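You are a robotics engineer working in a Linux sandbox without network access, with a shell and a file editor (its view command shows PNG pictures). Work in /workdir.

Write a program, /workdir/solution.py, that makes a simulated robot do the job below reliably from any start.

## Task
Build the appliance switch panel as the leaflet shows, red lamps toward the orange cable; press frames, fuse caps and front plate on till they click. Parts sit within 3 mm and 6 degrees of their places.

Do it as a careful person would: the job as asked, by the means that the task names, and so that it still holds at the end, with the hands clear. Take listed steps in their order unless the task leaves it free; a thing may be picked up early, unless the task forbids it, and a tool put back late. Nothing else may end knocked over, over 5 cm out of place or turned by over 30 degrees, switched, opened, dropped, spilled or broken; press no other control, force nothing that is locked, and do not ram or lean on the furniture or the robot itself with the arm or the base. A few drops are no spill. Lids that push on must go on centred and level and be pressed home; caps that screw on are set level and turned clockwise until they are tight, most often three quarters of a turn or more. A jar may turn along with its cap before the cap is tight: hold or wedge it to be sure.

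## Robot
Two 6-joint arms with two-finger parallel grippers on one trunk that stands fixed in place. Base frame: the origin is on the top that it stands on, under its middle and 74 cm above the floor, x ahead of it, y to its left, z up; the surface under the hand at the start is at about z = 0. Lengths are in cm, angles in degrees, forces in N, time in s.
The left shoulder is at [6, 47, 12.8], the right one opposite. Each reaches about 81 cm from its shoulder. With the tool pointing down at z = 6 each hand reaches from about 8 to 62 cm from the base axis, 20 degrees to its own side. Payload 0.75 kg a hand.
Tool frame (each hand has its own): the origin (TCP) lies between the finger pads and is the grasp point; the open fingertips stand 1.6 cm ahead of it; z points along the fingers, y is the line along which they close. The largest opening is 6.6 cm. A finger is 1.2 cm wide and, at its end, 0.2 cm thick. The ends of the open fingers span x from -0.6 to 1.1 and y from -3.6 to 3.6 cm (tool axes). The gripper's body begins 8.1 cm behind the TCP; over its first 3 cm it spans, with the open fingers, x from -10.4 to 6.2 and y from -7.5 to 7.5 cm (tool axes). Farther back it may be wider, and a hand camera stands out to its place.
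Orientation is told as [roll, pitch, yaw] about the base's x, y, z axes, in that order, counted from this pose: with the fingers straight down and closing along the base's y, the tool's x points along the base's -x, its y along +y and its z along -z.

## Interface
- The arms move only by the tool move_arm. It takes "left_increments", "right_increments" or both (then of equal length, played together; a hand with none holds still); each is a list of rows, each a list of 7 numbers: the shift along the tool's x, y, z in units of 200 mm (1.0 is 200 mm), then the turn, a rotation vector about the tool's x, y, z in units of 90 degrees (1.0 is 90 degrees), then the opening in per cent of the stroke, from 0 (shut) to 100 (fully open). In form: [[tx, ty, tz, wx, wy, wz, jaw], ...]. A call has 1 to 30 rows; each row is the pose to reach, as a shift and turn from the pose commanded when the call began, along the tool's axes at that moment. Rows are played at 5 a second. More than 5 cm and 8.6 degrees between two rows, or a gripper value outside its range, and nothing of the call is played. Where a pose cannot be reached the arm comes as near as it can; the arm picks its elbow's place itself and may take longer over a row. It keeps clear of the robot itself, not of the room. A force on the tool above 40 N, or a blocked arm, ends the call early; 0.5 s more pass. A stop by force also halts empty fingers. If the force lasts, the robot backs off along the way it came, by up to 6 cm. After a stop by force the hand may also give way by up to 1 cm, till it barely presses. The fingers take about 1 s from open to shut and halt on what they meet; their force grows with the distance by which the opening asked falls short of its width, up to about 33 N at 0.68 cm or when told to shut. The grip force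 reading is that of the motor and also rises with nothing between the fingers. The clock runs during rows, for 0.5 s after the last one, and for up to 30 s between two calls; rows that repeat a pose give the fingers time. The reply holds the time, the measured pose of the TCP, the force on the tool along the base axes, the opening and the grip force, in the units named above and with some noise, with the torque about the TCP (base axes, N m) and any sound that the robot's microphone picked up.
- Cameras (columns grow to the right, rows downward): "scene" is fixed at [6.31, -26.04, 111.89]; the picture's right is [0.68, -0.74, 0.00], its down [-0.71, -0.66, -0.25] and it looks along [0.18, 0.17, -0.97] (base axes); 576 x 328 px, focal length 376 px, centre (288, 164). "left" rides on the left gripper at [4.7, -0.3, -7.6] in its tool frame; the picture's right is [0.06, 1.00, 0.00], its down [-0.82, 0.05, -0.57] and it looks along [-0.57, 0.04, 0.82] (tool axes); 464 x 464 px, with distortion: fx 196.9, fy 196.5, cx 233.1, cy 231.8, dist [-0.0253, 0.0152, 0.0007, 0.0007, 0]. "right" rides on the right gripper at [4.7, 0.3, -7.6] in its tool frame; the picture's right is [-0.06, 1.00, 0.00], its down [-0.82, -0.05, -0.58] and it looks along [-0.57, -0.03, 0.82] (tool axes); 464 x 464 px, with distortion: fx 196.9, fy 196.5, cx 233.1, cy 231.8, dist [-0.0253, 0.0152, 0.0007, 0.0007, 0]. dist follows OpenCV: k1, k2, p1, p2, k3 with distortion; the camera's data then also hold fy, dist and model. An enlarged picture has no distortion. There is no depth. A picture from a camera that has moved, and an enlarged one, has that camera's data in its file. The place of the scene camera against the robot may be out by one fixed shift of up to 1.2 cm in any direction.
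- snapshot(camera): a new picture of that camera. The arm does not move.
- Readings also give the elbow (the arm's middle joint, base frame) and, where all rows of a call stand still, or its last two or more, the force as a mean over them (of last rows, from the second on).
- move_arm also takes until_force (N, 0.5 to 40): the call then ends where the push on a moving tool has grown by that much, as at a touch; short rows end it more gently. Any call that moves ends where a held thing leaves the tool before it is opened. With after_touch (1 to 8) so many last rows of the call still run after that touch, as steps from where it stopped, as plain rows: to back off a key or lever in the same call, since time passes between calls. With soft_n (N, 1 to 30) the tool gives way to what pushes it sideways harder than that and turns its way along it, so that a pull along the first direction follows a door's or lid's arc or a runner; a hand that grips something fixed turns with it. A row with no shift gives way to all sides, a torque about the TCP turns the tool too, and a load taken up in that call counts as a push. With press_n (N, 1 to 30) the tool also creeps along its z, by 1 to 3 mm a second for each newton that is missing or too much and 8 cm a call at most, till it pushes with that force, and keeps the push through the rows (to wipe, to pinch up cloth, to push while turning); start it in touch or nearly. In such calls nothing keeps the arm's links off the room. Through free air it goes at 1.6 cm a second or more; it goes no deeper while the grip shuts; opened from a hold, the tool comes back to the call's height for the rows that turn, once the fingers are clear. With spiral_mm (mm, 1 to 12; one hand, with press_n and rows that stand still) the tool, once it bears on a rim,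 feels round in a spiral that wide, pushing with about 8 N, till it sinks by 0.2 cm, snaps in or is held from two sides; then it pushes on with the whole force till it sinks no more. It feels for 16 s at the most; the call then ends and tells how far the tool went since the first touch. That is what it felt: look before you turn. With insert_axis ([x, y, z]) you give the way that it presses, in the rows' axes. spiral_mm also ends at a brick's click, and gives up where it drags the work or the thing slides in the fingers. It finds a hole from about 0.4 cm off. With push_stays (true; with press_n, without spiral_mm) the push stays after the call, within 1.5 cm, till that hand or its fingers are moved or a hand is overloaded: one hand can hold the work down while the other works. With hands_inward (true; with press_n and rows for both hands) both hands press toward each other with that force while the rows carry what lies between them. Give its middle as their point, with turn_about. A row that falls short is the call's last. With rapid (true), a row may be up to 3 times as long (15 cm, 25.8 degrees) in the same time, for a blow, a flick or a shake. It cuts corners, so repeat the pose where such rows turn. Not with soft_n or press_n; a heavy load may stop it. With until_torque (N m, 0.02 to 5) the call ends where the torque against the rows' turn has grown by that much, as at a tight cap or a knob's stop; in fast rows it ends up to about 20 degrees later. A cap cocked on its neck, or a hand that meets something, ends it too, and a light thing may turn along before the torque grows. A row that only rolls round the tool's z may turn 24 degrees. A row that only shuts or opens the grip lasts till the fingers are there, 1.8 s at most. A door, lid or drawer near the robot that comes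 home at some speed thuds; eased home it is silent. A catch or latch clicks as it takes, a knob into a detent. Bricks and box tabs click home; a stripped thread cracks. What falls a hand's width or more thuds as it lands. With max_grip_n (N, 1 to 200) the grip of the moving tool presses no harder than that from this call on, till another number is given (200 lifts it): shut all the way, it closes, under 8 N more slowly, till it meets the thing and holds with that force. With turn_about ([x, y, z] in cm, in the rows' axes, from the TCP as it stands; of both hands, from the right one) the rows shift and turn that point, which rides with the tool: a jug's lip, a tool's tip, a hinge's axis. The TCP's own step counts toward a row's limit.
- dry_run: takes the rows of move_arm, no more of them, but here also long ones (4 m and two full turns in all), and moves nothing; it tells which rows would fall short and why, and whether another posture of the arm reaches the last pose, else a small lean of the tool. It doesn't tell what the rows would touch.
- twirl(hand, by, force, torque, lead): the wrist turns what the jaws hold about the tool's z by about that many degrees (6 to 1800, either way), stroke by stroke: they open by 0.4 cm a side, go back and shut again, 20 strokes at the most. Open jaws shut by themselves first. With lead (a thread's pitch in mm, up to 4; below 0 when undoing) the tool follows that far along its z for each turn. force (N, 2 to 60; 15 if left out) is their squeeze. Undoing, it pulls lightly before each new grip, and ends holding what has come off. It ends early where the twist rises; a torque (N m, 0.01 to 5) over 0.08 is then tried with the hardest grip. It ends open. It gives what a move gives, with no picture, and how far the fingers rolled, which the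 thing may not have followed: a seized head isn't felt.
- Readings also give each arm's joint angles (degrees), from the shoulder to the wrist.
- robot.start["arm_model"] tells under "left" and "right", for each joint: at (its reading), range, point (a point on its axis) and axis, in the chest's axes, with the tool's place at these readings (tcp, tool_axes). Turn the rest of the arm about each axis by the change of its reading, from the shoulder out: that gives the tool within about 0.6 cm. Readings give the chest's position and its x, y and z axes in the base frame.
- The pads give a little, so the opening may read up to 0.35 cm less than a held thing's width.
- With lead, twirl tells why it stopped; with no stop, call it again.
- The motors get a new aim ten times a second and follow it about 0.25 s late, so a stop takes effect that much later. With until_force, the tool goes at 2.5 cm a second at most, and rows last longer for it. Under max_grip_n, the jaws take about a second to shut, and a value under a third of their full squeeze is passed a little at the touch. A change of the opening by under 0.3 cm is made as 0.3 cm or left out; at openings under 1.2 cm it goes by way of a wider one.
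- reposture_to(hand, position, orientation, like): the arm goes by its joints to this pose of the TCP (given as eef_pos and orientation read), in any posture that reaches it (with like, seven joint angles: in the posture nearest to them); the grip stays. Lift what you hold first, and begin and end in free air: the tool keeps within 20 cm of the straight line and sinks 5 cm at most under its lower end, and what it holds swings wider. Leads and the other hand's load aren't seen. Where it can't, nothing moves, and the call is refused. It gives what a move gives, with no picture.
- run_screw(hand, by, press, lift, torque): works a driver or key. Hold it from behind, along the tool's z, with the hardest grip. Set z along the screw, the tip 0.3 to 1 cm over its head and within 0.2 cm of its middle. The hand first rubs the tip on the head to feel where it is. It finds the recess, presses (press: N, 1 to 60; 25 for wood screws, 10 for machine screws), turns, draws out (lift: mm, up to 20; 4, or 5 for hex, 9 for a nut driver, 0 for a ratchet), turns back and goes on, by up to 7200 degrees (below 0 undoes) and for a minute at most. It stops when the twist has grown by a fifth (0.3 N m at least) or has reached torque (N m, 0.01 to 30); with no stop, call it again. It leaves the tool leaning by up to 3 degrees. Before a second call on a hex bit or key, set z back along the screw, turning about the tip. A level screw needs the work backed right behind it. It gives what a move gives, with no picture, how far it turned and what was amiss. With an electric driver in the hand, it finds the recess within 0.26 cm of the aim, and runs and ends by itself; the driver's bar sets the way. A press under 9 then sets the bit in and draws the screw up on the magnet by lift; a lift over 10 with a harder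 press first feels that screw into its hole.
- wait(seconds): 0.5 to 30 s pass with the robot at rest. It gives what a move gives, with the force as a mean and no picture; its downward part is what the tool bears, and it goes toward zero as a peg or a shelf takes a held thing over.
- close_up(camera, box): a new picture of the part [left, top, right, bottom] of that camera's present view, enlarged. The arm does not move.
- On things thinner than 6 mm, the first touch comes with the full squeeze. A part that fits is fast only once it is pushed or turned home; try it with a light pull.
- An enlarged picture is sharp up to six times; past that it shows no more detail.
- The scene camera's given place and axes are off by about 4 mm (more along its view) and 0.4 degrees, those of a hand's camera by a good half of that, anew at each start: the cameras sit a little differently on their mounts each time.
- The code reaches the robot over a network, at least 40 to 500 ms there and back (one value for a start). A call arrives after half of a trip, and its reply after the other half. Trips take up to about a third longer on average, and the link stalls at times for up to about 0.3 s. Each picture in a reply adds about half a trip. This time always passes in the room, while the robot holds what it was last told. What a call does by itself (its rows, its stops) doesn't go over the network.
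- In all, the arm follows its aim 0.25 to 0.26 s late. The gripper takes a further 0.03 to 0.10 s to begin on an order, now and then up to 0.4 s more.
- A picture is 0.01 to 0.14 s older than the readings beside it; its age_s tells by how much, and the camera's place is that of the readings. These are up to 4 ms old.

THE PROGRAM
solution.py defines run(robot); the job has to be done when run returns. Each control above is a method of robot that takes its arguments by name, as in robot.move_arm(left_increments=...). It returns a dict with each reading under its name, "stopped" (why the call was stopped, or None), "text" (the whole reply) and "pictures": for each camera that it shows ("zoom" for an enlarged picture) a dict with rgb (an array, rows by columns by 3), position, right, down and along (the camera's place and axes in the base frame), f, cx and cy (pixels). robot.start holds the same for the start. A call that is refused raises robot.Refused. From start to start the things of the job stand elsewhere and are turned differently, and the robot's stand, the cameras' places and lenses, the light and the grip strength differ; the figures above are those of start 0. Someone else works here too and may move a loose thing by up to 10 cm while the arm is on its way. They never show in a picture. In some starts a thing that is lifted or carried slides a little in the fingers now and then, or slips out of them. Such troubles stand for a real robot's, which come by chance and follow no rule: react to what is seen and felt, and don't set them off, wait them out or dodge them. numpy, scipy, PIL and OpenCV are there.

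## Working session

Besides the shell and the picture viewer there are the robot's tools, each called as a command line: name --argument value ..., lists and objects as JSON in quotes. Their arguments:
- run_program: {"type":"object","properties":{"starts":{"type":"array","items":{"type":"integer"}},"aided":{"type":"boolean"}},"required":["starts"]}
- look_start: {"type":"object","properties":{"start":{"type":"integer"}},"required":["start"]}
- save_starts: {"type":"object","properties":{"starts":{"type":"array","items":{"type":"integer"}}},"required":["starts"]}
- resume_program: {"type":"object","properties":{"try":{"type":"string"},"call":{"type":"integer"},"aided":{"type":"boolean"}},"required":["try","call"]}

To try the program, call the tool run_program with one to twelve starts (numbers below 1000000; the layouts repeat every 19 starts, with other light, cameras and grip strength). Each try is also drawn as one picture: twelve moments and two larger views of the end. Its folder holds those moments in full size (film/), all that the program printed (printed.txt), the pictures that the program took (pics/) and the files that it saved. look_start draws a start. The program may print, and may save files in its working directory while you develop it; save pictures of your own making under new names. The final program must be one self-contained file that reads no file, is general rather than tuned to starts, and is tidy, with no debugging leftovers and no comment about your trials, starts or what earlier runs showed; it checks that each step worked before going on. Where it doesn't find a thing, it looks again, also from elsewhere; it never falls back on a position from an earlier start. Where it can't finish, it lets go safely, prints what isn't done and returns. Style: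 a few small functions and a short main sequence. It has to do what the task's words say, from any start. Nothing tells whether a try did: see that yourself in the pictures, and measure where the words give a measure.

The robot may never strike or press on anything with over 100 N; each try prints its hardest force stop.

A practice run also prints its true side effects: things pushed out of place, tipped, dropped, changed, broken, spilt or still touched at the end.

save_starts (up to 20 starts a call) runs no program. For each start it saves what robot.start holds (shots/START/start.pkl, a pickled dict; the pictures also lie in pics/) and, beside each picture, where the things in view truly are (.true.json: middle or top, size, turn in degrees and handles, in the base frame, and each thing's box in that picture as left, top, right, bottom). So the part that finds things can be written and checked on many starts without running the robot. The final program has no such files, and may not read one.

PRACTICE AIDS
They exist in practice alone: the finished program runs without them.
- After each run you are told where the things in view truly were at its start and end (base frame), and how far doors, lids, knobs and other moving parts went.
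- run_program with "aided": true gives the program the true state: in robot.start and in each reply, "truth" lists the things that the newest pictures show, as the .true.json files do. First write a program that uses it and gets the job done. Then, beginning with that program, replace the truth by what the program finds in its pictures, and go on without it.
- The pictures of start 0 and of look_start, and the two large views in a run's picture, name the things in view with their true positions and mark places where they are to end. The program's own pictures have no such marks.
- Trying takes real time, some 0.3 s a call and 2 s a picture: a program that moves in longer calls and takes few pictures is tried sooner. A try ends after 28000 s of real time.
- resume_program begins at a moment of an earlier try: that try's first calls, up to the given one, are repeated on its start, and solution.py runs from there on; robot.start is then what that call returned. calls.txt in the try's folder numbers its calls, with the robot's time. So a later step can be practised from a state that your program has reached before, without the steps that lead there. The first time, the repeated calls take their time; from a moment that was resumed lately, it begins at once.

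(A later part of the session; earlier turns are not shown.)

View /workdir/runs/071_start194/film.png

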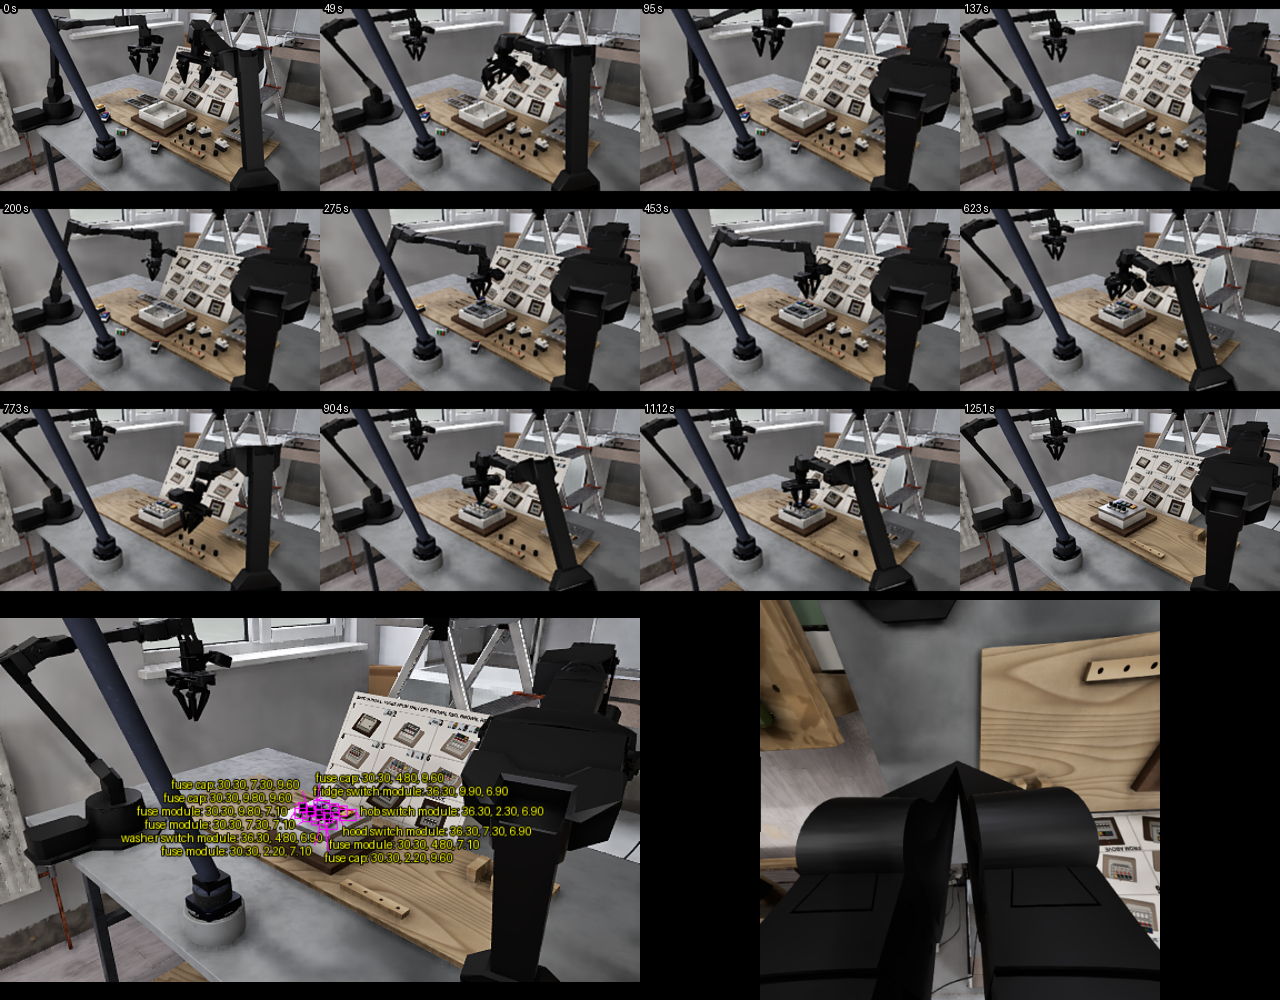

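```bash
cd /workdir; ls runs/071_start194/film | tail -5; ls runs/071_start194/pics | tail -8; tail -15 runs/071_start194/printed.txt; cat src/i_job.py
```

```text
07_623s.png
08_773s.png
09_904s.png
10_1112s.png
11_1251s.png
821_zoom.json
821_zoom.png
822_zoom.json
822_zoom.png
823_zoom.json
823_zoom.png
839_zoom.json
839_zoom.png
The panel is built.
# ---------------------------------------------------------------- handling the parts

class Load:
    """A part between the fingers, its pose in the tool's frame, and where it was taken from."""

    def __init__(self, world, hand, part, grip):
        x, _, z = apply(inv(hand.pose) @ part.pose @ grip.pose, TIP) - TIP
        self.hand, self.part, self.grip, self.pose = hand, part, grip, shift(x, 0, z) @ inv(grip.pose)
        self.world, self.origin, self.origin_kind = world, part.pose, part.kind
        self.measure(fresh=True)
        part.kind = KINDS[part.kind.family]

    def measure(self, fresh=False):
        """Sees where the part is in the fingers. One picture cannot tell how far off a small part is, so its height
        is trusted while it still stands where it was gripped, and later it is taken to slide down or to swing."""
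        hand, kind, pose = self.hand, self.part.kind, self.hand.pose @ self.pose
        picture = hand.look(apply(pose, kind.middle), max(1.1 * kind.radius + 0.4, 2.5))
        pads = hand.pose @ shift(*TIP) @ turn(y=np.degrees(np.arctan2(-hand.pose[2, 0], -hand.pose[2, 2])))
        shape, small, thin = moved(kind.shape, inv(pads) @ pose), kind.period == 1, kind.family == "fuse"
        others = hand.fingers() + (self.world.scene([self.part]) if kind.name in MODULES and not fresh else [])

        def fitted(play, swing, reaches, starts=(0,)):
            return max((Fit([picture], shape, pads @ turn(y=start), others, (*play, .4, swing, .4), reach,
                            3 if thin else 5) for start in starts for reach in reaches), key=lambda fit: fit.share)

        if fresh:
            fit = fitted((.05, .05, .005), 0.3, [0]) if thin else fitted((.15, .05, .005), 0.1, [0.3])
        elif thin:
            fit = fitted((.005, .05, .15), 5, [0.4], (0, -8, 8))
        else:
            fit = fitted((.005, .05, .3), 1 if kind.large else 0.1, [0, 0.8])
        firm = fit
        if kind.large or not fresh:
            starts = (0,) if fit.share > (0.5 if thin else 0.33) else (0, -15, 15, -30, 30, -45, 45)
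            loose = fitted((.005, .05, .3) if small else (.6, .1, .6), 8, [0.8], starts)
            plain = kind.large or thin or abs(untwist(inv(pads) @ loose.pose)[4]) > 7
            fit = loose if plain and loose.share > fit.share + (0.25 if kind.name == "cap" else 0.15) else fit
        self.pose = inv(hand.pose) @ fit.pose @ inv(pads) @ pose
        note("held", round(firm.share, 2), untwist(inv(pads) @ firm.pose), round(fit.share, 2), untwist(inv(pads) @ fit.pose), "LOOSE" * (fit is not firm), picture=picture, found=hand.pose @ self.pose, kind=kind.name, fingers=(hand.opening, hand.pose), before=pose)

    def tool_for(self, pose, height=0.0):
        return shift(z=height) @ pose @ inv(self.pose)

    def above(self, pose):
        return (self.hand.pose @ self.pose)[2, 3] - pose[2, 3]


def fuse_colour(picture, part):
    """Red or brown, by the hue of the fuse's body on the side toward the camera."""
    toward = apply(inv(part.pose), picture.pose[:3, 3])[:2]
    spots = [(*0.3 * toward / norm(toward), z) for z in np.linspace(1.4, 1.85, 7)]
    red, green, _ = np.median(picture.colours(picture.project(apply(part.pose, spots)), 2.0), 0) + 0.03
    note("colour", red / green)
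    return "red" if red > 2.6 * green else "brown"


def look_again(world, hand, part, margin, least):
    """Looks for a part within a margin of its place, and gives that place up if too little of it is seen there."""
    pose, quality, picture = world.recognise(hand, part.kind, part.pose, [part], margin)
    if quality < least:
        world.lose(part, part.middle)
        raise Mishap("it is not where it was seen")
    return pose, quality, picture


def approach(world, hand, part, grip, seat):
    """Puts the open fingers round a part, looking twice on the way; says whether the plan for it still holds."""
    hand.jaw = grip.opening
    hand.travel(grip.round(part, 5))
    pose, _, picture = look_again(world, hand, part, 1.0, 0.45)
    change, part.pose = untwist(inv(part.pose) @ pose), pose
    if seat.colour:
        part.colour = fuse_colour(picture, part)
    if norm(change[:3]) > 1.5 or norm(change[3:]) > 12 or not seat.fits(part):
        return False
    hand.settle(grip.round(part, 1.6), within=0.2)
    pose, quality, _ = look_again(world, hand, part, 0.3, 0.1)
    if quality > 0.5:
        change, part.pose = untwist(inv(part.pose) @ pose), pose
        if norm(change[:3]) > 0.6:
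            raise Mishap("it has moved")
    hand.settle(grip.round(part))
    if norm(hand.miss(grip.round(part))) > 0.5:
        note("miss", hand.miss(grip.round(part)))
        raise Mishap("the fingers do not get round it")
    return True


def nudge(hand, part, grip):
    """Draws a part from aside to the middle of the fingers, and leaves it there to be gripped straight."""
    hand.set_jaw(0)
    hand.set_jaw(grip.width + 1.4)
    part.pose = grip.round(part) @ inv(grip.pose)
    hand.rise(4)


def lift(world, hand, part, grip):
    hand.set_jaw(0)
    note("shut", hand.opening, hand.miss(part.pose @ grip.pose))
    if abs(hand.opening - grip.width + 0.1) > 0.35:
        hand.set_jaw(grip.opening)
        raise Mishap("the fingers did not close on it")
    hand.load = Load(world, hand, part, grip)
    hand.rise(3)
    hand.load.measure()


def let_go(hand, play):
    load, hand.load = hand.load, None
    load.part.pose = hand.pose @ load.pose
    hand.set_jaw(load.grip.width + play)
    hand.rise(4)


def set_down(hand, pose):
    load = hand.load
    hand.travel(load.tool_for(pose, 2.5))
    load.measure()
    hand.settle(load.tool_for(pose, 1.5), load.pose[:3, 3], 0.15)
    hand.follow(hand.line(load.tool_for(pose, -0.15)))
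    let_go(hand, 1.2)
    load.part.pose = pose


def aim_at(world, hand, target, height, within):
    """Brings the held part to a height over its seat, after a new look at both."""
    load = hand.load
    load.measure()
    world.track_box(hand)
    if not world.box_seen:
        raise Mishap("the box is not where it was")
    pose = world.box.pose @ target
    hand.settle(load.tool_for(pose, height), load.pose[:3, 3], within, 6)
    note("over", untwist(inv(pose) @ hand.pose @ load.pose), force(hand))
    return pose


def lower(world, hand, seat, target):
    """Aims the held part and lowers it a little way into its seat, and all the way if it has not caught there."""
    load, within = hand.load, 0.06 if seat.kind.period == 1 else 0.08
    pose, foot = aim_at(world, hand, target, seat.entry + 0.3, within), load.pose[:3, 3]
    hand.follow([hand.trim(load.tool_for(pose, seat.entry - 0.6), foot, FINE_JOINTS)])
    note("peck", hand.miss(load.tool_for(pose), foot), force(hand))
    if load.above(pose) < seat.entry - 0.3:
        hand.follow(hand.line(load.tool_for(pose, seat.drop - 0.15)))
        note("down", hand.miss(load.tool_for(pose), foot), force(hand))
    return pose


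def draw_out(hand, seat, pose):
    hand.rise(seat.entry + 1.2 - hand.load.above(pose))
    hand.renew_aim()


def enter(world, hand, seat, target):
    """Lowers the held part into its seat, feeling for the way in if it catches. As that may swing a fuse in the
    fingers, a fuse is first lifted and aimed anew a few times."""
    load, thin = hand.load, seat.kind.name == "fuse"
    for feel in [False] * 4 * thin + [True] * 3:
        pose = lower(world, hand, seat, target)
        caught = feel and load.above(pose) > seat.drop + 0.33
        if caught:
            hand.feel_in(0.25 if thin else 0.4)
            note("felt", hand.miss(load.tool_for(pose), load.pose[:3, 3]), force(hand))
            world.track_box(hand)
        if caught or thin:
            load.measure()
        off = untwist(inv(world.box.pose @ target) @ hand.pose @ load.pose)
        note("seen", off)
        if hand.clicked or (off[2] < seat.drop + (0.6 if thin else 0.4) and norm(off[:2]) < 0.45 and
                            norm(off[3:5]) < 12):
            return
        draw_out(hand, seat, pose)
    raise Mishap("it does not go in")


def clip(world, hand, seat, target):
    """Lowers a cap over its fuse, anew while it catches on the holder's rim, and presses it down before it is let
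    go: a cap that is left or forced on the rim may spring off."""
    load = hand.load
    for bearable in (0, 0, 0, 0.28, 0.38, 0.5):
        pose = lower(world, hand, seat, target)
        if load.above(pose) < 0.2:
            hand.press(load.pose[:3, 3], 15)
            note("clip", hand.clicked, force(hand))
            return
        if hand.clicked or load.above(pose) < bearable:
            return
        draw_out(hand, seat, pose)
    raise Mishap("it does not go in")


def cover(world, hand, seat, target):
    """Lowers the plate over the caps, as far as the fingers in its windows allow."""
    aim_at(world, hand, target, seat.entry + 0.3, 0.08)
    pose, load = aim_at(world, hand, target, seat.drop + 0.3, 0.06), hand.load
    hand.settle(load.tool_for(pose, seat.drop), load.pose[:3, 3], 0.06)
    note("cover", untwist(inv(pose) @ hand.pose @ load.pose), force(hand))


def locate(world, hand, part, target):
    """Looks for a part at its seat and round it; returns how well it was seen and how far it is from the seat."""
    world.track_box(hand, [part])
    pose, others = world.box.pose @ target, world.scene([part]) + hand.fingers()
    picture = hand.look(apply(pose, part.kind.middle), 1.1 * part.kind.radius + 0.8)
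    home, away = (Fit([picture], part.kind.shape, pose, others, spread, reach)
                  for spread, reach in (((.1, .1, .1, 1.5, 1.5, 1.5), 0.2), ((.6, .6, .8, 6, 6, 6), 1.5)))
    fit = away if away.share > home.share + 0.08 else home
    part.pose = fit.pose
    note("seated", part.kind.name, home.share, untwist(inv(pose) @ home.pose), away.share, untwist(inv(pose) @ away.pose), "AWAY" * (fit is away), picture=picture, found=fit.pose, kind=part.kind.name, fingers=(hand.opening, hand.pose))
    note("   truth", apply(pose, part.kind.middle), truth(hand, apply(pose, part.kind.middle), 2))
    off = untwist(inv(pose) @ fit.pose)
    return fit.share, norm(off[:2]) < 0.35 and off[2] < 0.5 and norm(off[3:5]) < 6


def lies_in(world, hand, part, target):
    """Whether a part lies in its seat; where the first look leaves doubt, it is looked at from elsewhere."""
    share, near = locate(world, hand, part, target)
    for yaw in (0, -60 * hand.side):
        if near and share > (0.25 if part.kind.name == "frame" else 0.45):
            return True
        hand.travel(hand.viewpoint(part.middle, 20, yaw, 20))
        share, near = locate(world, hand, part, target)
    if share < 0.4:
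        world.lose(part, part.middle)
    return near and share >= 0.4


def press_home(hand, seat, pose, grip):
    """Presses on the middle of a part with the lowest corner of the fingertips."""
    tilt = grip.tilt or -6
    corner = np.array([0.819 if tilt < 0 else -0.256, 0, 1.6])
    tool = pose @ shift(z=seat.kind.corners[:, 2].max()) @ turn(z=grip.yaw) @ turn(y=tilt) @ DOWN @ shift(*-corner)
    hand.set_jaw(seat.spread)
    if norm(hand.miss(tool, corner)[:2]) > 2.5:
        hand.travel(shift(z=3) @ tool)
    hand.settle(shift(z=0.6) @ tool, corner)
    hand.follow([hand.trim(tool, corner, FINE_JOINTS)])
    note("touch", hand.miss(tool, corner), force(hand))
    hand.press(corner, 42)
    note("click", hand.clicked, hand.miss(tool, corner))
    hand.rise(4)


def install(world, hand, seat, target):
    """Carries the held part to its seat, puts it in, and presses it home if it has to click."""
    part, grip, hand.clicked = hand.load.part, hand.load.grip, False
    hand.travel(hand.load.tool_for(world.box.pose @ target, seat.entry + 1.2))
    {"plate": cover, "cap": clip}.get(seat.kind.name, enter)(world, hand, seat, target)
    let_go(hand, 0.3 if seat.drop > 1 else 0.7)
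    hand.renew_aim()
    for _ in range(4):
        if seat.spread is not None and hand.clicked:
            world.track_box(hand, [part])
            break
        if not lies_in(world, hand, part, target):
            raise Mishap("it does not lie in its seat")
        if seat.spread is None:
            break
        press_home(hand, seat, world.box.pose @ target, grip)
    else:
        raise Mishap("it does not click")
    part.pose, part.seated = world.box.pose @ target, True


def free_hand(world):
    """Lifts the busy hand clear after a mishap and puts back what it still holds."""
    hand, load = world.busy, world.busy.load
    if load and hand.empty():
        hand.load = None
        world.lose(load.part, hand.pose[:3, 3])
    hand.rise(3)
    hand.renew_aim()
    if hand.load:
        set_down(hand, load.origin)
        load.part.kind = load.origin_kind


def choose(world, seat):
    """The nearest part for a seat that a hand can take, and the move to make with it."""
    for sure in (None, 0.52, 0.45):
        if sure:
            world.failures.clear()
            world.survey(sure)
            for part in world.parts:
                part.colour = None
                if seat.fits(part) and part.kind.name in MODULES:
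                    world.inspect(part)
        for part in sorted(filter(seat.fits, world.parts), key=lambda part: norm(part.middle - world.box.middle)):
            if move := Planner(world, part).best(seat):
                return part, move
    raise Stuck("no part for it could be found and reached")


def carry(world, seat):
    """Makes one move with a part for a seat; says whether the seat is filled by it."""
    part, move = choose(world, seat)
    hand = world.use(move.hand)
    note("PLAN", seat.name, part.middle, move.hand.name, move.grip.tilt, move.grip.width, move.grip.aside, move.cost, move.final, move.target[:3, 3])
    world.failures.append((part.kind, part.middle, hand, move.grip))
    ready = approach(world, hand, part, move.grip, seat)
    if ready and move.grip.aside:
        nudge(hand, part, move.grip)
    elif ready:
        lift(world, hand, part, move.grip)
        if move.final:
            install(world, hand, seat, move.target)
        else:
            set_down(hand, move.target)
    world.failures.pop()
    return part.seated


def fill(world, seat):
    """Brings a fitting part to a seat, and starts afresh after each mishap."""
    troubled = False
    for _ in range(14):
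        try:
            if troubled:
                free_hand(world)
                if not world.box_seen:
                    world.find_box()
                world.survey()
                troubled = False
            if carry(world, seat):
                return
        except Mishap as mishap:
            note("MISHAP", mishap)
            troubled = True
    raise Stuck("it failed too often")


SWITCHES, FUSES = ("blue", "green", "black", "yellow"), ("brown", "red", "brown", "red")
LEAFLET = ([Seat("frame", (x, 0, 0), 0.92, spread=4.7) for x in (3, -3)] +
           [Seat(colour + " switch", (3, y, -1.55), 2.15) for colour, y in zip(SWITCHES, SLOTS)] +
           [Seat("fuse module", (-3, y, -1.55), 2.15) for y in SLOTS] +
           [Seat("fuse", (-3, y, 0.9), 1.63, 0.2, colour=colour) for colour, y in zip(FUSES, SLOTS)] +
           [Seat("cap", (-3, y, 2.08), 1.35, spread=0) for y in SLOTS] +
           [Seat("plate", (0, 0, 0), 2.8, 1.5, spread=0)])
```

```bash
cd /workdir; cat src/f_world.py; cat src/j_main.py
```

```text
# ---------------------------------------------------------------- what lies where

BOX_HEIGHT = 6.65
BENCH = [block((-60, 60), 160, (-9, -6.65), "any"), block((-14, 18), 88, (-6.65, -5.45), "wood"),
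         Solid([(18.6 + x + 0.79 * z, y, z - 6.65) for x in (-1.2, 9) for y in (-22, 22) for z in (0, 28)], "any")]
GROUNDS = (0, 1, len(BENCH))  # the solids of a scene on which loose parts lie: table, board and the box's base
ON_BASE = [rod([(radius, 0), (radius, height)], "finger", x, y) for x, y, radius, height in
           ((0, 0, 6, 3), (0, 0, 3, 110), (6, 47, 11.3, 3), (6, 47, 8.8, 18), (6, -47, 11.3, 3), (6, -47, 8.8, 18))]
TILES = [(x, y * side) for side in (1, -1) for x, y in ((39, 39), (19, 39), (19, 13), (39, 13))]
FRINGE = [(x, y * side) for side in (1, -1) for x, y in ((29, 26), (10, 24), (30, 58), (47, 26), (26, 2))]
BOX_VIEWS = ((0, 0, 25), (-90, 20, 25), (0, 30, 25), (90, 10, 25), (0, 0, 16))
DOUBTS = np.r_[5, 5, .2, 10, np.tile([2, .7, .7, 3, 1.5, 4, .2, .2, .2, .25, .25, .25], 2)]


def levelled(pose):
    return shift(*pose[:2, 3], BOX_HEIGHT) @ turn(z=heading(pose))


class Part:
    def __init__(self, kind, pose):
        self.kind, self.pose, self.seated, self.colour = kind, pose, False, None

    @property
    def middle(self):
        return apply(self.pose, self.kind.middle)


class World:
    """The two hands, the box and the parts that have been found."""

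    def __init__(self, robot):
        self.hands = [Hand(robot, "left"), Hand(robot, "right")]
        self.box, self.parts, self.stands = Part(KINDS["box"], shift(33, 0, BOX_HEIGHT)), [], []
        self.bench, self.box_seen = self.box.pose, False
        self.busy, self.failures, self.hint = self.hands[0], [], None

    def panel(self):
        """The box and the parts that sit in it, as one shape."""
        return BOX + [solid for part in self.parts if part.seated
                      for solid in moved(part.kind.shape, inv(self.box.pose) @ part.pose)]

    def scene(self, but=()):
        return (placed(BENCH, self.bench) + placed(BOX, self.box.pose) + placed(ON_BASE, np.eye(4)) +
                [item for part in self.parts if part not in but for item in placed(part.kind.shape, part.pose)])

    def levels(self, picture):
        """A function that tells how high the bench or the panel is where a pixel shows it."""
        eye, scene = picture.pose[:3, 3], self.scene([part for part in self.parts if not part.seated])
        def level(pixel):
            ray = picture.rays([pixel])
            return eye[2] + ray[0, 2] * min(cast(scene, eye, ray)[0][0], 200)
        return level

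    def failed_at(self, kind, point):
        """The hands and grips with which a part at about this point could not be taken."""
        return [(hand, grip) for other, at, hand, grip in self.failures if other is kind and norm(at - point) < 1]

    def use(self, hand):
        """Parks the other hand, out of this one's way."""
        for other in self.hands:
            park = shift(28, 42 * other.side, 25) @ DOWN
            if other is not hand and norm(other.pose[:3, 3] - park[:3, 3]) > 4:
                self.busy = other
                other.travel(park, 22)
        self.busy = hand or self.busy
        return hand

    def nearest_hand(self, point):
        return min(self.hands, key=lambda hand: norm(hand.shoulder - point))

    def fit_box(self, hand, picture, guess):
        for reach in (3, 0.6):
            fit = Fit([picture], self.panel(), guess, hand.fingers(), (3, 3, 2, 5, 5, 5), reach)
            guess = fit.pose
        return fit

    def confirm_box(self, hand, guess):
        """Looks down on a likely box, which counts as found if its edges fit and the orange cable is at its end."""
        hand.travel(hand.viewpoint(guess[:3, 3], 34), 22)
        picture = hand.look(guess[:3, 3], 18)
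        guess = Spotter(picture, self.box.kind, 34).polish(guess)[1]
        fits = [self.fit_box(hand, picture, guess @ turn(z=yaw)) for yaw in (0, 90, 180, 270)]
        cables = [picture.most("orange", apply(fit.pose, CABLE), 0.6) for fit in fits]
        note("box", np.array([f.share for f in fits]), np.array(cables), picture=picture)
        fit, cable = max(zip(fits, cables), key=lambda pair: pair[0].share + pair[1])
        if fit.share > 0.45 and cable > 0.6:
            self.move_box(levelled(fit.pose))

    def find_box(self):
        self.box_seen = False
        for x, y in [(33, 0)] + TILES:
            hand = self.use(self.nearest_hand((x, y, 0)))
            hand.jaw = STROKE
            hand.travel(hand.viewpoint((x, y, 5), 38), 22)
            picture = hand.look((x, y, 5), 22)
            spotter = Spotter(picture, self.box.kind, norm(picture.pose[:3, 3] - (x, y, 5)))
            for _, pose in spotter.best(lambda pixel: BOX_HEIGHT - 5.45, lambda pixel: True, 4)[:1]:
                if 15 < pose[0, 3] < 50 and abs(pose[1, 3]) < 55:
                    self.confirm_box(hand, pose)
            if self.box_seen:
                return
        raise Stuck("the switch box was not found")

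    def calibrate(self):
        """Learns each arm's joint offsets, camera mount and colour cast from views of the box and of the fingers."""
        start, sights = self.box.pose, []
        for hand in self.hands:
            self.use(hand)
            seen = 0
            for yaw, lean, distance in BOX_VIEWS + BOX_VIEWS:
                hand.jaw = STROKE if distance > 20 else 4
                hand.travel(hand.viewpoint(self.box.pose[:3, 3], distance, yaw, lean), 18 if seen > 2 else 22)
                picture = hand.look(self.box.pose[:3, 3], 11 if seen else 14)
                guess = self.box.pose if seen else Spotter(picture, self.box.kind, distance).polish(self.box.pose)[1]
                fit = self.fit_box(hand, picture, guess)
                note("calibrate", hand.name, yaw, lean, distance, round(fit.share, 2))
                if fit.share > 0.6:
                    sights.append((hand, hand.joints, inv(picture.pose) @ fit.pose))
                    rim = np.median(picture.colours(picture.project(apply(fit.pose, RIM))), 0)
                    seen += 1
                    hand.white = picture.white * (rim / rim.mean()) ** (1 / seen)
                    note("white", hand.white, rim)
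                if distance < 20:
                    picture = hand.look(hand.pose[:3, 3], 4)
                    fit = Fit([picture], fingers(hand.opening), hand.pose, (), (.3,) * 6, 0.5)
                    note("fingers", round(fit.share, 2), untwist(inv(hand.pose) @ fit.pose))
                    sights += [(hand, None, inv(picture.pose) @ fit.pose @ shift(x=.06))] * int(fit.share > 0.65)
                self.adjust(start, sights)
                if seen >= len(BOX_VIEWS):
                    break
            if seen < 3:
                raise Stuck("the box could not be measured")

    def adjust(self, start, sights):
        def misses(values):
            self.box.pose = self.bench = start @ shift(*values[:3]) @ turn(z=values[3])
            for hand, own in zip(self.hands, values[4:].reshape(2, 12)):
                hand.offsets, hand.mount = own[:6], hand.nominal @ twist(own[6:])
            return np.concatenate([values / DOUBTS] + [
                untwist(hand.mount @ seen) / (.04, .04, .05, .5, .5, .5) if joints is None else
                untwist(inv(self.box.pose) @ hand.pose_at(joints) @ hand.mount @ seen) / (.03, .03, .04, .12, .12, .08)
                for hand, joints, seen in sights])
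        misses(least_squares(misses, np.zeros(28), loss="soft_l1", f_scale=2, x_scale=DOUBTS, xtol=1e-4).x)

    def track_box(self, hand, loose=()):
        """Measures the box with the parts in it anew: it stands loose, and the arm's errors change with its posture."""
        shape, others = self.panel(), hand.fingers() + hand.carried()
        others += [item for part in loose for item in placed(part.kind.shape, part.pose)]
        pictures, guess = [], levelled(self.box.pose)
        for radius, reach in ((8, 0.6), (16, 1.5)):
            pictures.insert(0, hand.look(apply(hand.pose, (0, 0, 4)), radius))
            near, far = (Fit(pictures, shape, guess, others, (.5, .5, .15, .15, .15, 1.5), r) for r in (0, reach))
            fit = far if far.share > near.share + 0.02 else near
            if fit.share > 0.45 and fit.count > 600:
                break
        note("panel", [round(f.share, 2) for f in (near, far)], fit.count, untwist(inv(self.box.pose) @ fit.pose), picture=pictures[0], items=[("box", fit.pose)] + [(p.kind.name, fit.pose @ inv(self.box.pose) @ p.pose) for p in self.parts if p.seated], fingers=(hand.opening, hand.pose))
        self.box_seen = False
        if fit.share > (0.24 if hand.load and hand.load.part.kind.name == "plate" else 0.35):
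            self.move_box(fit.pose)

    def move_box(self, pose):
        change, self.box_seen = pose @ inv(self.box.pose), True
        for part in [part for part in self.parts if part.seated] + [self.box]:
            part.pose = change @ part.pose

    def recognise(self, hand, kind, guess, but=(), margin=1.0):
        """Looks closely for a part near a guess; returns its pose and how well it agrees with the picture. The
        height of a small upright part is kept near that of its ground, since its size tells its distance poorly."""
        middle = apply(guess, kind.middle)
        picture = hand.look(middle, 1.3 * kind.radius + margin)
        spotter = Spotter(picture, kind, norm(middle - picture.pose[:3, 3]))
        near = picture.project(middle), spotter.size * (0.6 + margin / kind.radius)
        options = [(0, guess), spotter.polish(guess)] + spotter.best(
            self.levels(picture), lambda pixel: norm(pixel - near[0]) < near[1], 4)[:2]
        others, results = self.scene(but) + hand.fingers(), []
        for _, pose in options:
            upright = kind.period == 1 and pose[2, 2] > 0.9
            spread = (.6, .6, .04 if kind.name == "cap" else .15, 1, 1, .1) if upright else (.6, .6, .6, 6, 6, 6)
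            fit = Fit([picture], kind.shape, pose, others, spread, 0.15 * kind.radius)
            paints = max(spotter.score(fit.pose), (fit.share - 0.1) * kind.large)
            results.append(((paints + fit.share) / 2 - max(0.45 - fit.share, 0), fit.pose))
        quality, pose = max(results, key=lambda result: result[0] + 0.08 * (result is results[0]))
        pose = kind.rested(picture, pose, others)
        note("recognise", kind.name, apply(pose, kind.middle), round(angle(pose[:3, 2], (0, 0, 1))), round(heading(pose)), f"{quality:.2f} {quality:.2f}", picture=picture, guess=guess, found=pose, kind=kind.name, fingers=(hand.opening, hand.pose))
        return kind.nearest(pose, guess), quality, picture

    def inspect(self, part):
        """Measures a part from close by and from two sides, as is needed when it leans on something; returns how
        well it was seen."""
        hand, centre, pictures = self.use(self.nearest_hand(part.middle)), shift(*part.middle), []
        hand.jaw, radius = STROKE, part.kind.radius
        for yaw, lean in ((0, 0), (-60 * hand.side, 28)):
            hand.travel(hand.viewpoint(part.middle, 16 + 2 * radius, yaw, lean))
            pictures.insert(0, hand.look(part.middle, 1.3 * radius + 1))
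        guesses = [shift(z=z) @ centre @ turn(x, y) @ inv(centre) @ part.pose
                   for z in (0, 0.8) for x in (-12, 0, 12) for y in (-12, 0, 12)]
        others = self.scene([part]) + hand.fingers()
        fits = [Fit(pictures, part.kind.shape, guess, others, (1, 1, 1, 12, 12, 12), 0.2 * radius) for guess in guesses]
        fit = max(fits, key=lambda fit: fit.share)
        note("inspect", part.middle, part.pose[:3, 2], apply(fit.pose, part.kind.middle), fit.pose[:3, 2], np.array([fit.share for fit in fits]), picture=pictures[0], found=fit.pose, guess=part.pose, kind=part.kind.name)
        note("inspect2", picture=pictures[1], found=fit.pose, guess=part.pose, kind=part.kind.name)
        part.pose = fit.pose
        return fit.share

    def taken(self, kind, point):
        """Whether a known part is at a point, so that no part of this kind can be."""
        def inside(part):
            low, high = part.kind.corners.min(0) - (0.3, 0.3, 3), part.kind.corners.max(0) + 0.3
            local = apply(inv(part.pose), point)
            twin = part.kind is kind and norm(point - part.middle) < 0.7 * kind.radius
            return twin or np.all((local > low) & (local < high))
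        return any(inside(part) for part in self.parts)

    def missing(self):
        families = [part.kind.family for part in self.parts]
        return [kind for kind in KINDS.values() if families.count(kind.family) < KIT.get(kind.family, 0)]

    def worth_a_look(self, kind, point):
        """Whether a missing part of this kind could be at a point, within reach."""
        return (kind in self.missing() and 0 < point[0] < 58 and abs(point[1]) < 68 and
                not self.taken(kind, point) and len(self.failed_at(kind, point)) < 3)

    def scan(self, hand, point, radius, sure):
        """Adds the missing parts that the hand sees, with more than some sureness, within a radius of a point."""
        picture = hand.look(point, radius)
        eye = picture.pose[:3, 3]
        note("scan", point, picture=picture, fingers=(hand.opening, hand.pose))
        for kind in self.missing():
            scene, tried = self.scene() + hand.fingers(), []

            def free(pixel):
                return cast(scene, eye, picture.rays([pixel]))[1][0] in GROUNDS

            for score, guess in Spotter(picture, kind, norm(eye - point)).best(self.levels(picture), free, 10):
                middle = apply(guess, kind.middle)
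                if (score < sure - 0.08 or not self.worth_a_look(kind, middle) or
                        any(norm(middle - other) < 0.7 * kind.radius for other in tried)):
                    continue
                tried.append(middle)
                pose, quality, _ = self.recognise(hand, kind, guess)
                if quality > sure and not self.taken(kind, apply(pose, kind.middle)):
                    self.parts.append(Part(kind, pose))
                    self.stands += [(pose[:2, 3], kind.radius + 1)] * (kind.stand > 0)

    def phantom(self, picture, others, part):
        """Whether a picture belies a part near the box: it shows the edges that the part would hide, or a twin."""
        bare, hidden = (Fit([picture], self.panel(), self.box.pose, others + cover, (.3, .3, .1, .1, .1, 1), 0.4)
                        for cover in ([], placed(part.kind.shape, part.pose)))
        note("      phantom", part.middle, bare.share, bare.count, hidden.share, hidden.count, (bare.share * bare.count - hidden.share * hidden.count) / (bare.count - hidden.count + 30))
        return (bare.share * bare.count - hidden.share * hidden.count > 0.35 * (bare.count - hidden.count + 30) or
                any(other.kind is part.kind and norm(other.middle - part.middle) < 1.5 for other in self.parts))

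    def scan_panel(self, sure):
        """Adds the missing parts that have fallen onto the box or lean on it."""
        hand, middle = self.use(self.nearest_hand(self.box.middle)), self.box.pose[:3, 3]
        hand.jaw = STROKE
        hand.travel(hand.viewpoint(middle, 34), 22)
        picture, own = hand.look(middle, 20), hand.fingers()
        note("scan panel", picture=picture, fingers=(hand.opening, hand.pose))
        for kind in self.missing():
            spotter = Spotter(picture, SLANTED.get(kind.name, kind), 34)
            found = [guess for rise in (-3, 1)
                     for guess in spotter.best(lambda pixel: middle[2] + rise, lambda pixel: True, 10)]
            found.sort(key=lambda guess: -guess[0])
            parts = [Part(kind, pose) for score, pose in found if score > sure - 0.15]
            note("   found", [(round(float(s), 2), apply(p, kind.middle).round(1).tolist()) for s, p in sorted(found, key=lambda guess: -guess[0])[:5]])
            for part in [p for p in parts if norm(p.middle - middle) < 15 and not self.phantom(picture, own, p)][:3]:
                if self.inspect(part) > sure - 0.1 and not self.phantom(picture, own, part):
                    self.parts.append(part)
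                    break

    def survey(self, sure=0.6):
        """Looks at one place after another until no part is missing."""
        places = TILES + FRINGE
        if self.hint is not None:
            places = [self.hint] + sorted(places, key=lambda place: norm(place - self.hint))
        for x, y in places:
            if not self.missing():
                break
            hand = self.use(self.nearest_hand((x, y, 0)))
            hand.jaw = STROKE
            hand.travel(hand.viewpoint((x, y, 2), 38), 22)
            self.scan(hand, np.array((x, y, 2)), 16.5, sure)
        if self.missing() and self.hint is not None and norm(self.hint - self.box.pose[:2, 3]) < 18:
            self.scan_panel(sure)

    def lose(self, part, near):
        """Gives up the place of a part; it will be looked for near a point first."""
        self.parts.remove(part)
        self.hint = near[:2]


KIT = {"plate": 1, "frame": 2, "blue switch": 1, "green switch": 1, "yellow switch": 1, "fuse module": 4,
       "black switch": 1, "cap": 4, "fuse": 4}
# ---------------------------------------------------------------- the job

def get_ready(world):
    """Finds the box, learns the arms' errors on it, and finds the parts."""
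    for _ in range(3):
        try:
            world.find_box()
            world.calibrate()
            return world.survey()
        except Mishap:
            free_hand(world)
    raise Stuck("the arms cannot move freely")


def run(robot):
    world, seats = World(robot), list(LEAFLET)
    try:
        get_ready(world)
        while seats:
            fill(world, seats[0])
            seats.pop(0)
        print("The panel is built.")
    except (Stuck, Mishap, robot.Refused) as trouble:
        print(f"Stopped because {trouble}. Not done:", "; ".join(seat.name for seat in seats))
        with suppress(Mishap, robot.Refused):
            free_hand(world)
    with suppress(Mishap, robot.Refused):
        world.use(None)
```

```bash
cd /workdir; cat src/d_arm.py; sed -n 670,725p runs/071_start188/calls.txt | cut -c1-220
```

```text
# ---------------------------------------------------------------- the arms

LINKS = [shift(*link) for link in ((0, 0, 0), (0, 0, 0), (6, 0, 30), (0, 0, 30), (0, 0, 0), (0, 0, 0))]
AXES = np.eye(3)[[2, 1, 1, 2, 1, 2]]
TOOL = 19.97
RANGES = np.array([(-170, 170), (-100, 67), (36, 172), (-120, 120), (18, 121), (-167, 167)])
FRICTION = np.array([.15, .75, .5, .08, .12, .1])
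STIFFNESS = np.array([3.4, 5, 4.5, 1.5, 1.6, .5])
WIGGLE = np.array([0, -.4, 0, 0, 0, 0])
GAIN = 0.6
FINE_JOINTS = [1, 3, 4, 5]
STROKE, FOCAL, CENTRE = 6.6, 197, 232


class Hand:
    """One arm. Its joints are kept as the motors read them; with the offsets they give the true pose."""

    def __init__(self, robot, name):
        self.robot, self.name, self.side = robot, name, 1 if name == "left" else -1
        self.shoulder = np.add(robot.start["chest position"], (6, 47 * self.side, 0))
        self.offsets = np.zeros(6)
        self.mount = self.nominal = turn(z=-3.45 * self.side) @ shift(4.7, 0, -7.6) @ turn(y=-35) @ turn(z=90)
        self.clicked, self.load, self.white = False, None, None
        self.read(robot.start)
        self.aim, self.jaw = self.joints.copy(), self.opening
        self.bias, self.way = np.array([0, 0, -.3, 0, 0, 0]), np.zeros(6)

    def forward(self, joints):
        pose = shift(*self.shoulder)
        for link, axis, degrees in zip(LINKS, AXES, joints):
            pose = pose @ link @ turn(*axis * degrees)
        return pose @ shift(z=TOOL)

    def inverse(self, pose):
        x, y, z = wrist = pose[:3, 3] - TOOL * pose[:3, 2] - self.shoulder
        upper, fore, reach = np.hypot(6, 30), 30, norm(wrist)
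        bend = np.arccos(np.clip((reach ** 2 - upper ** 2 - fore ** 2) / (2 * upper * fore), -1, 1))
        rise = np.arctan2(np.hypot(x, y), z) - np.arctan2(fore * np.sin(bend), upper + fore * np.cos(bend))
        arm = np.degrees([np.arctan2(y, x), rise - np.arctan2(6, 30), bend + np.arctan2(6, 30)])
        rest = (inv(turn(z=arm[0]) @ turn(y=arm[1] + arm[2])) @ pose)[:3, :3]
        return np.r_[arm, np.degrees([np.arctan2(rest[1, 2], rest[0, 2]), np.arccos(min(rest[2, 2], 1)),
                                      np.arctan2(rest[2, 1], -rest[2, 0])])]

    def joints_for(self, pose):
        return self.inverse(pose) - self.offsets

    def room(self, pose):
        """How many degrees the arm has left at this pose before a joint's limit or the robot's mast."""
        joints, arm = self.joints_for(pose), (pose[:3, 3] - TOOL * pose[:3, 2] - self.shoulder)[:2]
        mast = norm(self.shoulder[:2] + arm * np.clip(-self.shoulder[:2] @ arm / (arm @ arm), 0, 1))
        return min((joints - RANGES[:, 0]).min(), (RANGES[:, 1] - joints).min(), 3 * (mast - 7))

    def pose_at(self, joints):
        return self.forward(joints + self.offsets)

    @property
    def pose(self):
        return self.pose_at(self.joints)

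    def fingers(self):
        return placed(fingers(self.opening - 0.1) + knuckles(self.opening), self.pose)

    def carried(self):
        return placed(self.load.part.kind.shape, self.pose @ self.load.pose) if self.load else []

    def empty(self):
        return not self.load or self.opening < self.load.grip.width - 0.45

    def read(self, reply):
        pose = shift(*reply[self.name + "_eef_pos"])
        pose[:3, :3] = Rotation.from_euler("xyz", reply[self.name + "_orientation"], degrees=True).as_matrix()
        self.joints, self.opening = self.inverse(pose @ DOWN), reply[self.name + "_opening"]
        for sound in re.findall("snap|pop", " ".join(re.findall("heard:.*", reply["text"]))):
            self.clicked = sound == "snap"
        return reply

    def longest_row(self, rows):
        """The longest step between rows of joint angles, as a share of what a row may be."""
        poses = [self.forward(row) for row in rows]
        steps = np.array([untwist(inv(a) @ b) for a, b in zip(poses, poses[1:])])
        return max(norm(steps[:, :3], axis=1).max() / 4.6, norm(steps[:, 3:], axis=1).max() / 8,
                   np.abs(rows[1] - rows[0]).max() / 8)

    def send(self, aims, **options):
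        """Plays a list of aims for the joints, cut into rows and calls of lawful size."""
        rows = [self.aim]
        for aim in aims:
            start, count = rows[-1], 1
            while (excess := self.longest_row(np.linspace(start, aim, count + 1))) > 1:
                count = int(count * excess) + 1
            rows += list(np.linspace(start, aim, count + 1)[1:])
        for first in range(1, len(rows), 22):
            part, back = rows[first:first + 22], inv(self.forward(self.aim))
            steps = [[*untwist(back @ self.forward(q)) / [20, 20, 20, 90, 90, 90], 100 * min(self.jaw / STROKE, 1)]
                     for q in part]
            options[self.name + "_increments"] = np.round(steps, 6).tolist()
            reply = self.read(self.robot.move_arm(**options))
            self.aim, reply["stopped"] = part[-1], reply["stopped"] or "out of reach" in reply["text"]
            if reply["stopped"]:
                self.aim, self.way = self.joints.copy(), np.zeros(6)
                break
        if self.load and self.empty():
            raise Mishap("it slipped out of the fingers")
        return reply

    def follow(self, path):
        """Moves the joints along a path; each aim leads its joint by what friction holds back."""
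        last, way, lead, aims, moved = self.joints, self.way, self.aim - self.joints, [], np.zeros(6, bool)
        for joints in path:
            moves = np.abs(joints - last) > 0.02
            way = np.where(moves, np.sign(joints - last), way)
            lead = np.where(moves, self.bias + FRICTION * way, lead)
            aims.append(joints + lead)
            last, moved = joints, moved | moves
        reply = self.send(aims[:-1] + [aims[-1] + WIGGLE, aims[-1], aims[-1]])
        if not reply["stopped"]:
            self.bias += GAIN * moved * (self.aim - self.joints - self.bias - FRICTION * way)
            self.bias, self.way = np.clip(self.bias, -2, 2), way
        return reply

    def go(self, path):
        """Follows a path that should be free."""
        if self.follow(path)["stopped"]:
            raise Mishap("the arm was stopped on its way")

    def line(self, pose):
        """Joint angles along the straight way to a pose."""
        start = self.pose
        step = untwist(inv(start) @ pose)
        count = int(max(norm(step[:3]) / 2.5, norm(step[3:]) / 6)) + 1
        return [self.joints_for(start @ twist(step * (k + 1) / count)) for k in range(count)]

    def within_reach(self, pose):
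        """Joint angles for a pose, or for one nearer to the middle of the arm's reach."""
        outward = (pose[:3, 3] - TOOL * pose[:3, 2] - self.shoulder) * [1, 1, 0]
        inward = outward * (40 / norm(outward) - 1)
        options = [shift(*inward * share) @ pose for share in np.arange(0, 1.01, 0.05)]
        best = next((p for p in options if self.room(p) > 0), pose)
        return np.clip(self.joints_for(best), *RANGES.T)

    def travel(self, pose, height=16.0):
        """Goes up, across at no less than a height, and down to a pose."""
        start = self.pose
        ends = [[self.within_reach(shift(z=rise) @ p) for rise in np.linspace(0, max(height - p[2, 3], 0), 4)]
                for p in (start, pose)]
        across = []
        for joints in np.linspace(ends[0][-1], ends[1][-1], 8)[1:-1]:
            there = self.pose_at(joints)
            across.append(self.within_reach(shift(z=max(height - there[2, 3], 0)) @ there))
        path = [self.joints] + ends[0][1:] + across + ends[1][::-1]
        self.go([b for a, b in zip(path, path[1:]) if np.abs(b - a).max() > 0.01] or path[-1:])

    def rise(self, height):
        self.follow(self.line(shift(z=height) @ self.pose))

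    def trim(self, pose, point, free):
        """The joint angles that bring a point of the tool to where the pose has it, moving only some joints."""
        def miss(joints):
            there = self.pose_at(joints)
            return np.r_[apply(there, point) - apply(pose, point), untwist(there @ inv(pose))[3:] * [.02, .02, .06]]
        joints = self.joints.copy()
        for _ in range(2):
            slopes = np.array([(miss(joints + 0.01 * np.eye(6)[k]) - miss(joints)) / 0.01 for k in free]).T
            joints[free] -= np.linalg.solve(slopes.T @ slopes + 1e-5 * np.eye(len(free)), slopes.T @ miss(joints))
        return joints

    def miss(self, pose, point=TIP):
        """How far a point of the tool is from where a pose has it."""
        return apply(self.pose, point) - apply(pose, point)

    def settle(self, pose, point=TIP, within=0.1, tries=4):
        """Goes straight to a pose and trims until a point of the tool is there."""
        self.go(self.line(pose))
        for _ in range(tries):
            miss = self.miss(pose, point)
            if norm(miss[:2]) < within and abs(miss[2]) < within + 0.05:
                break
            self.go([self.trim(pose, point, FINE_JOINTS if norm(miss) < 0.35 else list(range(6)))])

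    def set_jaw(self, opening):
        self.jaw = opening
        self.send([self.aim] * 5)

    def feel_in(self, radius):
        """Feels round for a hole below with a light push, then lets the push off."""
        down = self.forward(self.aim)[:3, :3].T @ [0, 0, -1]
        self.send([self.aim] * 5, press_n=6, spiral_mm=10 * radius, insert_axis=down.round(4).tolist())
        self.aim = self.joints + self.bias

    def renew_aim(self):
        """Makes the commanded pose known again after a call in which the arm sought its own way."""
        pose = self.forward(self.aim)
        angles = Rotation.from_matrix((pose @ inv(DOWN))[:3, :3]).as_euler("xyz", degrees=True)
        like = self.read(self.robot.wait(seconds=0.5))[self.name + "_joint angles"]
        with suppress(self.robot.Refused):
            self.read(self.robot.reposture_to(hand=self.name, position=pose[:3, 3].round(3).tolist(),
                                              orientation=angles.round(3).tolist(), like=like))

    def press(self, point, most):
        """Pushes straight down with a point of the tool, harder step by step, until it clicks or slides off."""
        rest, start = self.joints + self.bias, apply(self.pose, point)
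        levers = [start[2] - apply(self.pose_at(self.joints + 0.01 * axis), point)[2] for axis in np.eye(6)]
        for newtons in range(6, most + 1, 3):
            if self.clicked or norm((apply(self.pose, point) - start)[:2]) > 0.7:
                break
            lead = newtons * np.degrees(levers) / STIFFNESS
            reply = self.send([rest + lead + np.clip(2 * lead, -FRICTION, FRICTION)] * 2)
            note("   press", newtons, apply(self.pose, point), np.array(reply[self.name + "_contact_force"]), "heard" in reply["text"]); raw(self, reply)
            if reply["stopped"]:
                break
        self.send([self.joints + self.bias])

    def viewpoint(self, point, distance, yaw=0.0, lean=0.0):
        """A pose from which the camera has a point clear of the fingers, leaning over as far as the reach needs."""
        x, y, _ = np.subtract(point, self.shoulder)
        poses = [shift(*point) @ turn(*np.array([y, -x, 0]) * over / np.hypot(x, y)) @ turn(z=yaw) @ DOWN @
                 shift(z=-distance) @ turn(y=5) @ shift(*-self.mount[:3, 3]) for over in np.arange(lean, 60, 4)]
        return next((pose for pose in poses if self.room(pose) > 0), poses[0])

    def look(self, point, radius):
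        """An enlarged picture of what lies within a radius of a point."""
        x, y, z = apply(inv(self.pose @ self.mount), point)
        half = np.clip(FOCAL * radius * norm([x, y, z]) / z ** 2, 39, 230)
        middle = np.clip(CENTRE + FOCAL * np.array([x, y]) / z, half, 464 - half)
        box = np.rint(np.r_[middle - half, middle + half]).astype(int).tolist()
        shot = self.robot.close_up(camera=self.name, box=box)["pictures"]["zoom"]
        return Picture(shot, self.pose @ self.mount, self.white)
670 1122.3 s reposture_to
671 1122.6 s close_up
672 1128.8 s move_arm
673 1132.4 s move_arm
674 1132.7 s close_up
675 1135.0 s move_arm
676 1135.3 s close_up
677 1137.3 s move_arm
678 1138.7 s move_arm
679 1140.9 s move_arm
680 1141.1 s close_up
681 1143.0 s move_arm
682 1143.3 s close_up
683 1148.8 s move_arm
684 1152.4 s move_arm
685 1152.7 s close_up
686 1153.3 s close_up
687 1155.0 s close_up
688 1158.6 s move_arm
689 1159.9 s move_arm
690 1161.3 s move_arm
691 1162.7 s move_arm
692 1162.9 s close_up
693 1163.7 s close_up
694 1165.3 s close_up
695 1168.8 s move_arm
696 1170.2 s move_arm
697 1171.6 s move_arm
698 1173.0 s move_arm
699 1174.4 s move_arm
700 1175.8 s move_arm
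701 1177.8 s move_arm
702 1179.4 s move_arm
703 1180.6 s wait
704 1181.6 s reposture_to
705 1186.2 s move_arm
706 1186.4 s close_up
707 1189.5 s move_arm
708 1189.8 s close_up
709 1193.1 s move_arm
710 1193.3 s close_up
711 1198.0 s move_arm
712 1202.0 s move_arm
713 1202.2 s close_up
714 1206.7 s move_arm
715 1209.7 s move_arm
716 1210.0 s close_up
717 1213.0 s move_arm
718 1213.3 s close_up
719 1216.4 s move_arm
720 1220.4 s move_arm
721 1220.6 s close_up
722 1225.0 s move_arm
723 1229.0 s move_arm
724 1229.2 s close_up
725 1233.6 s move_arm
```

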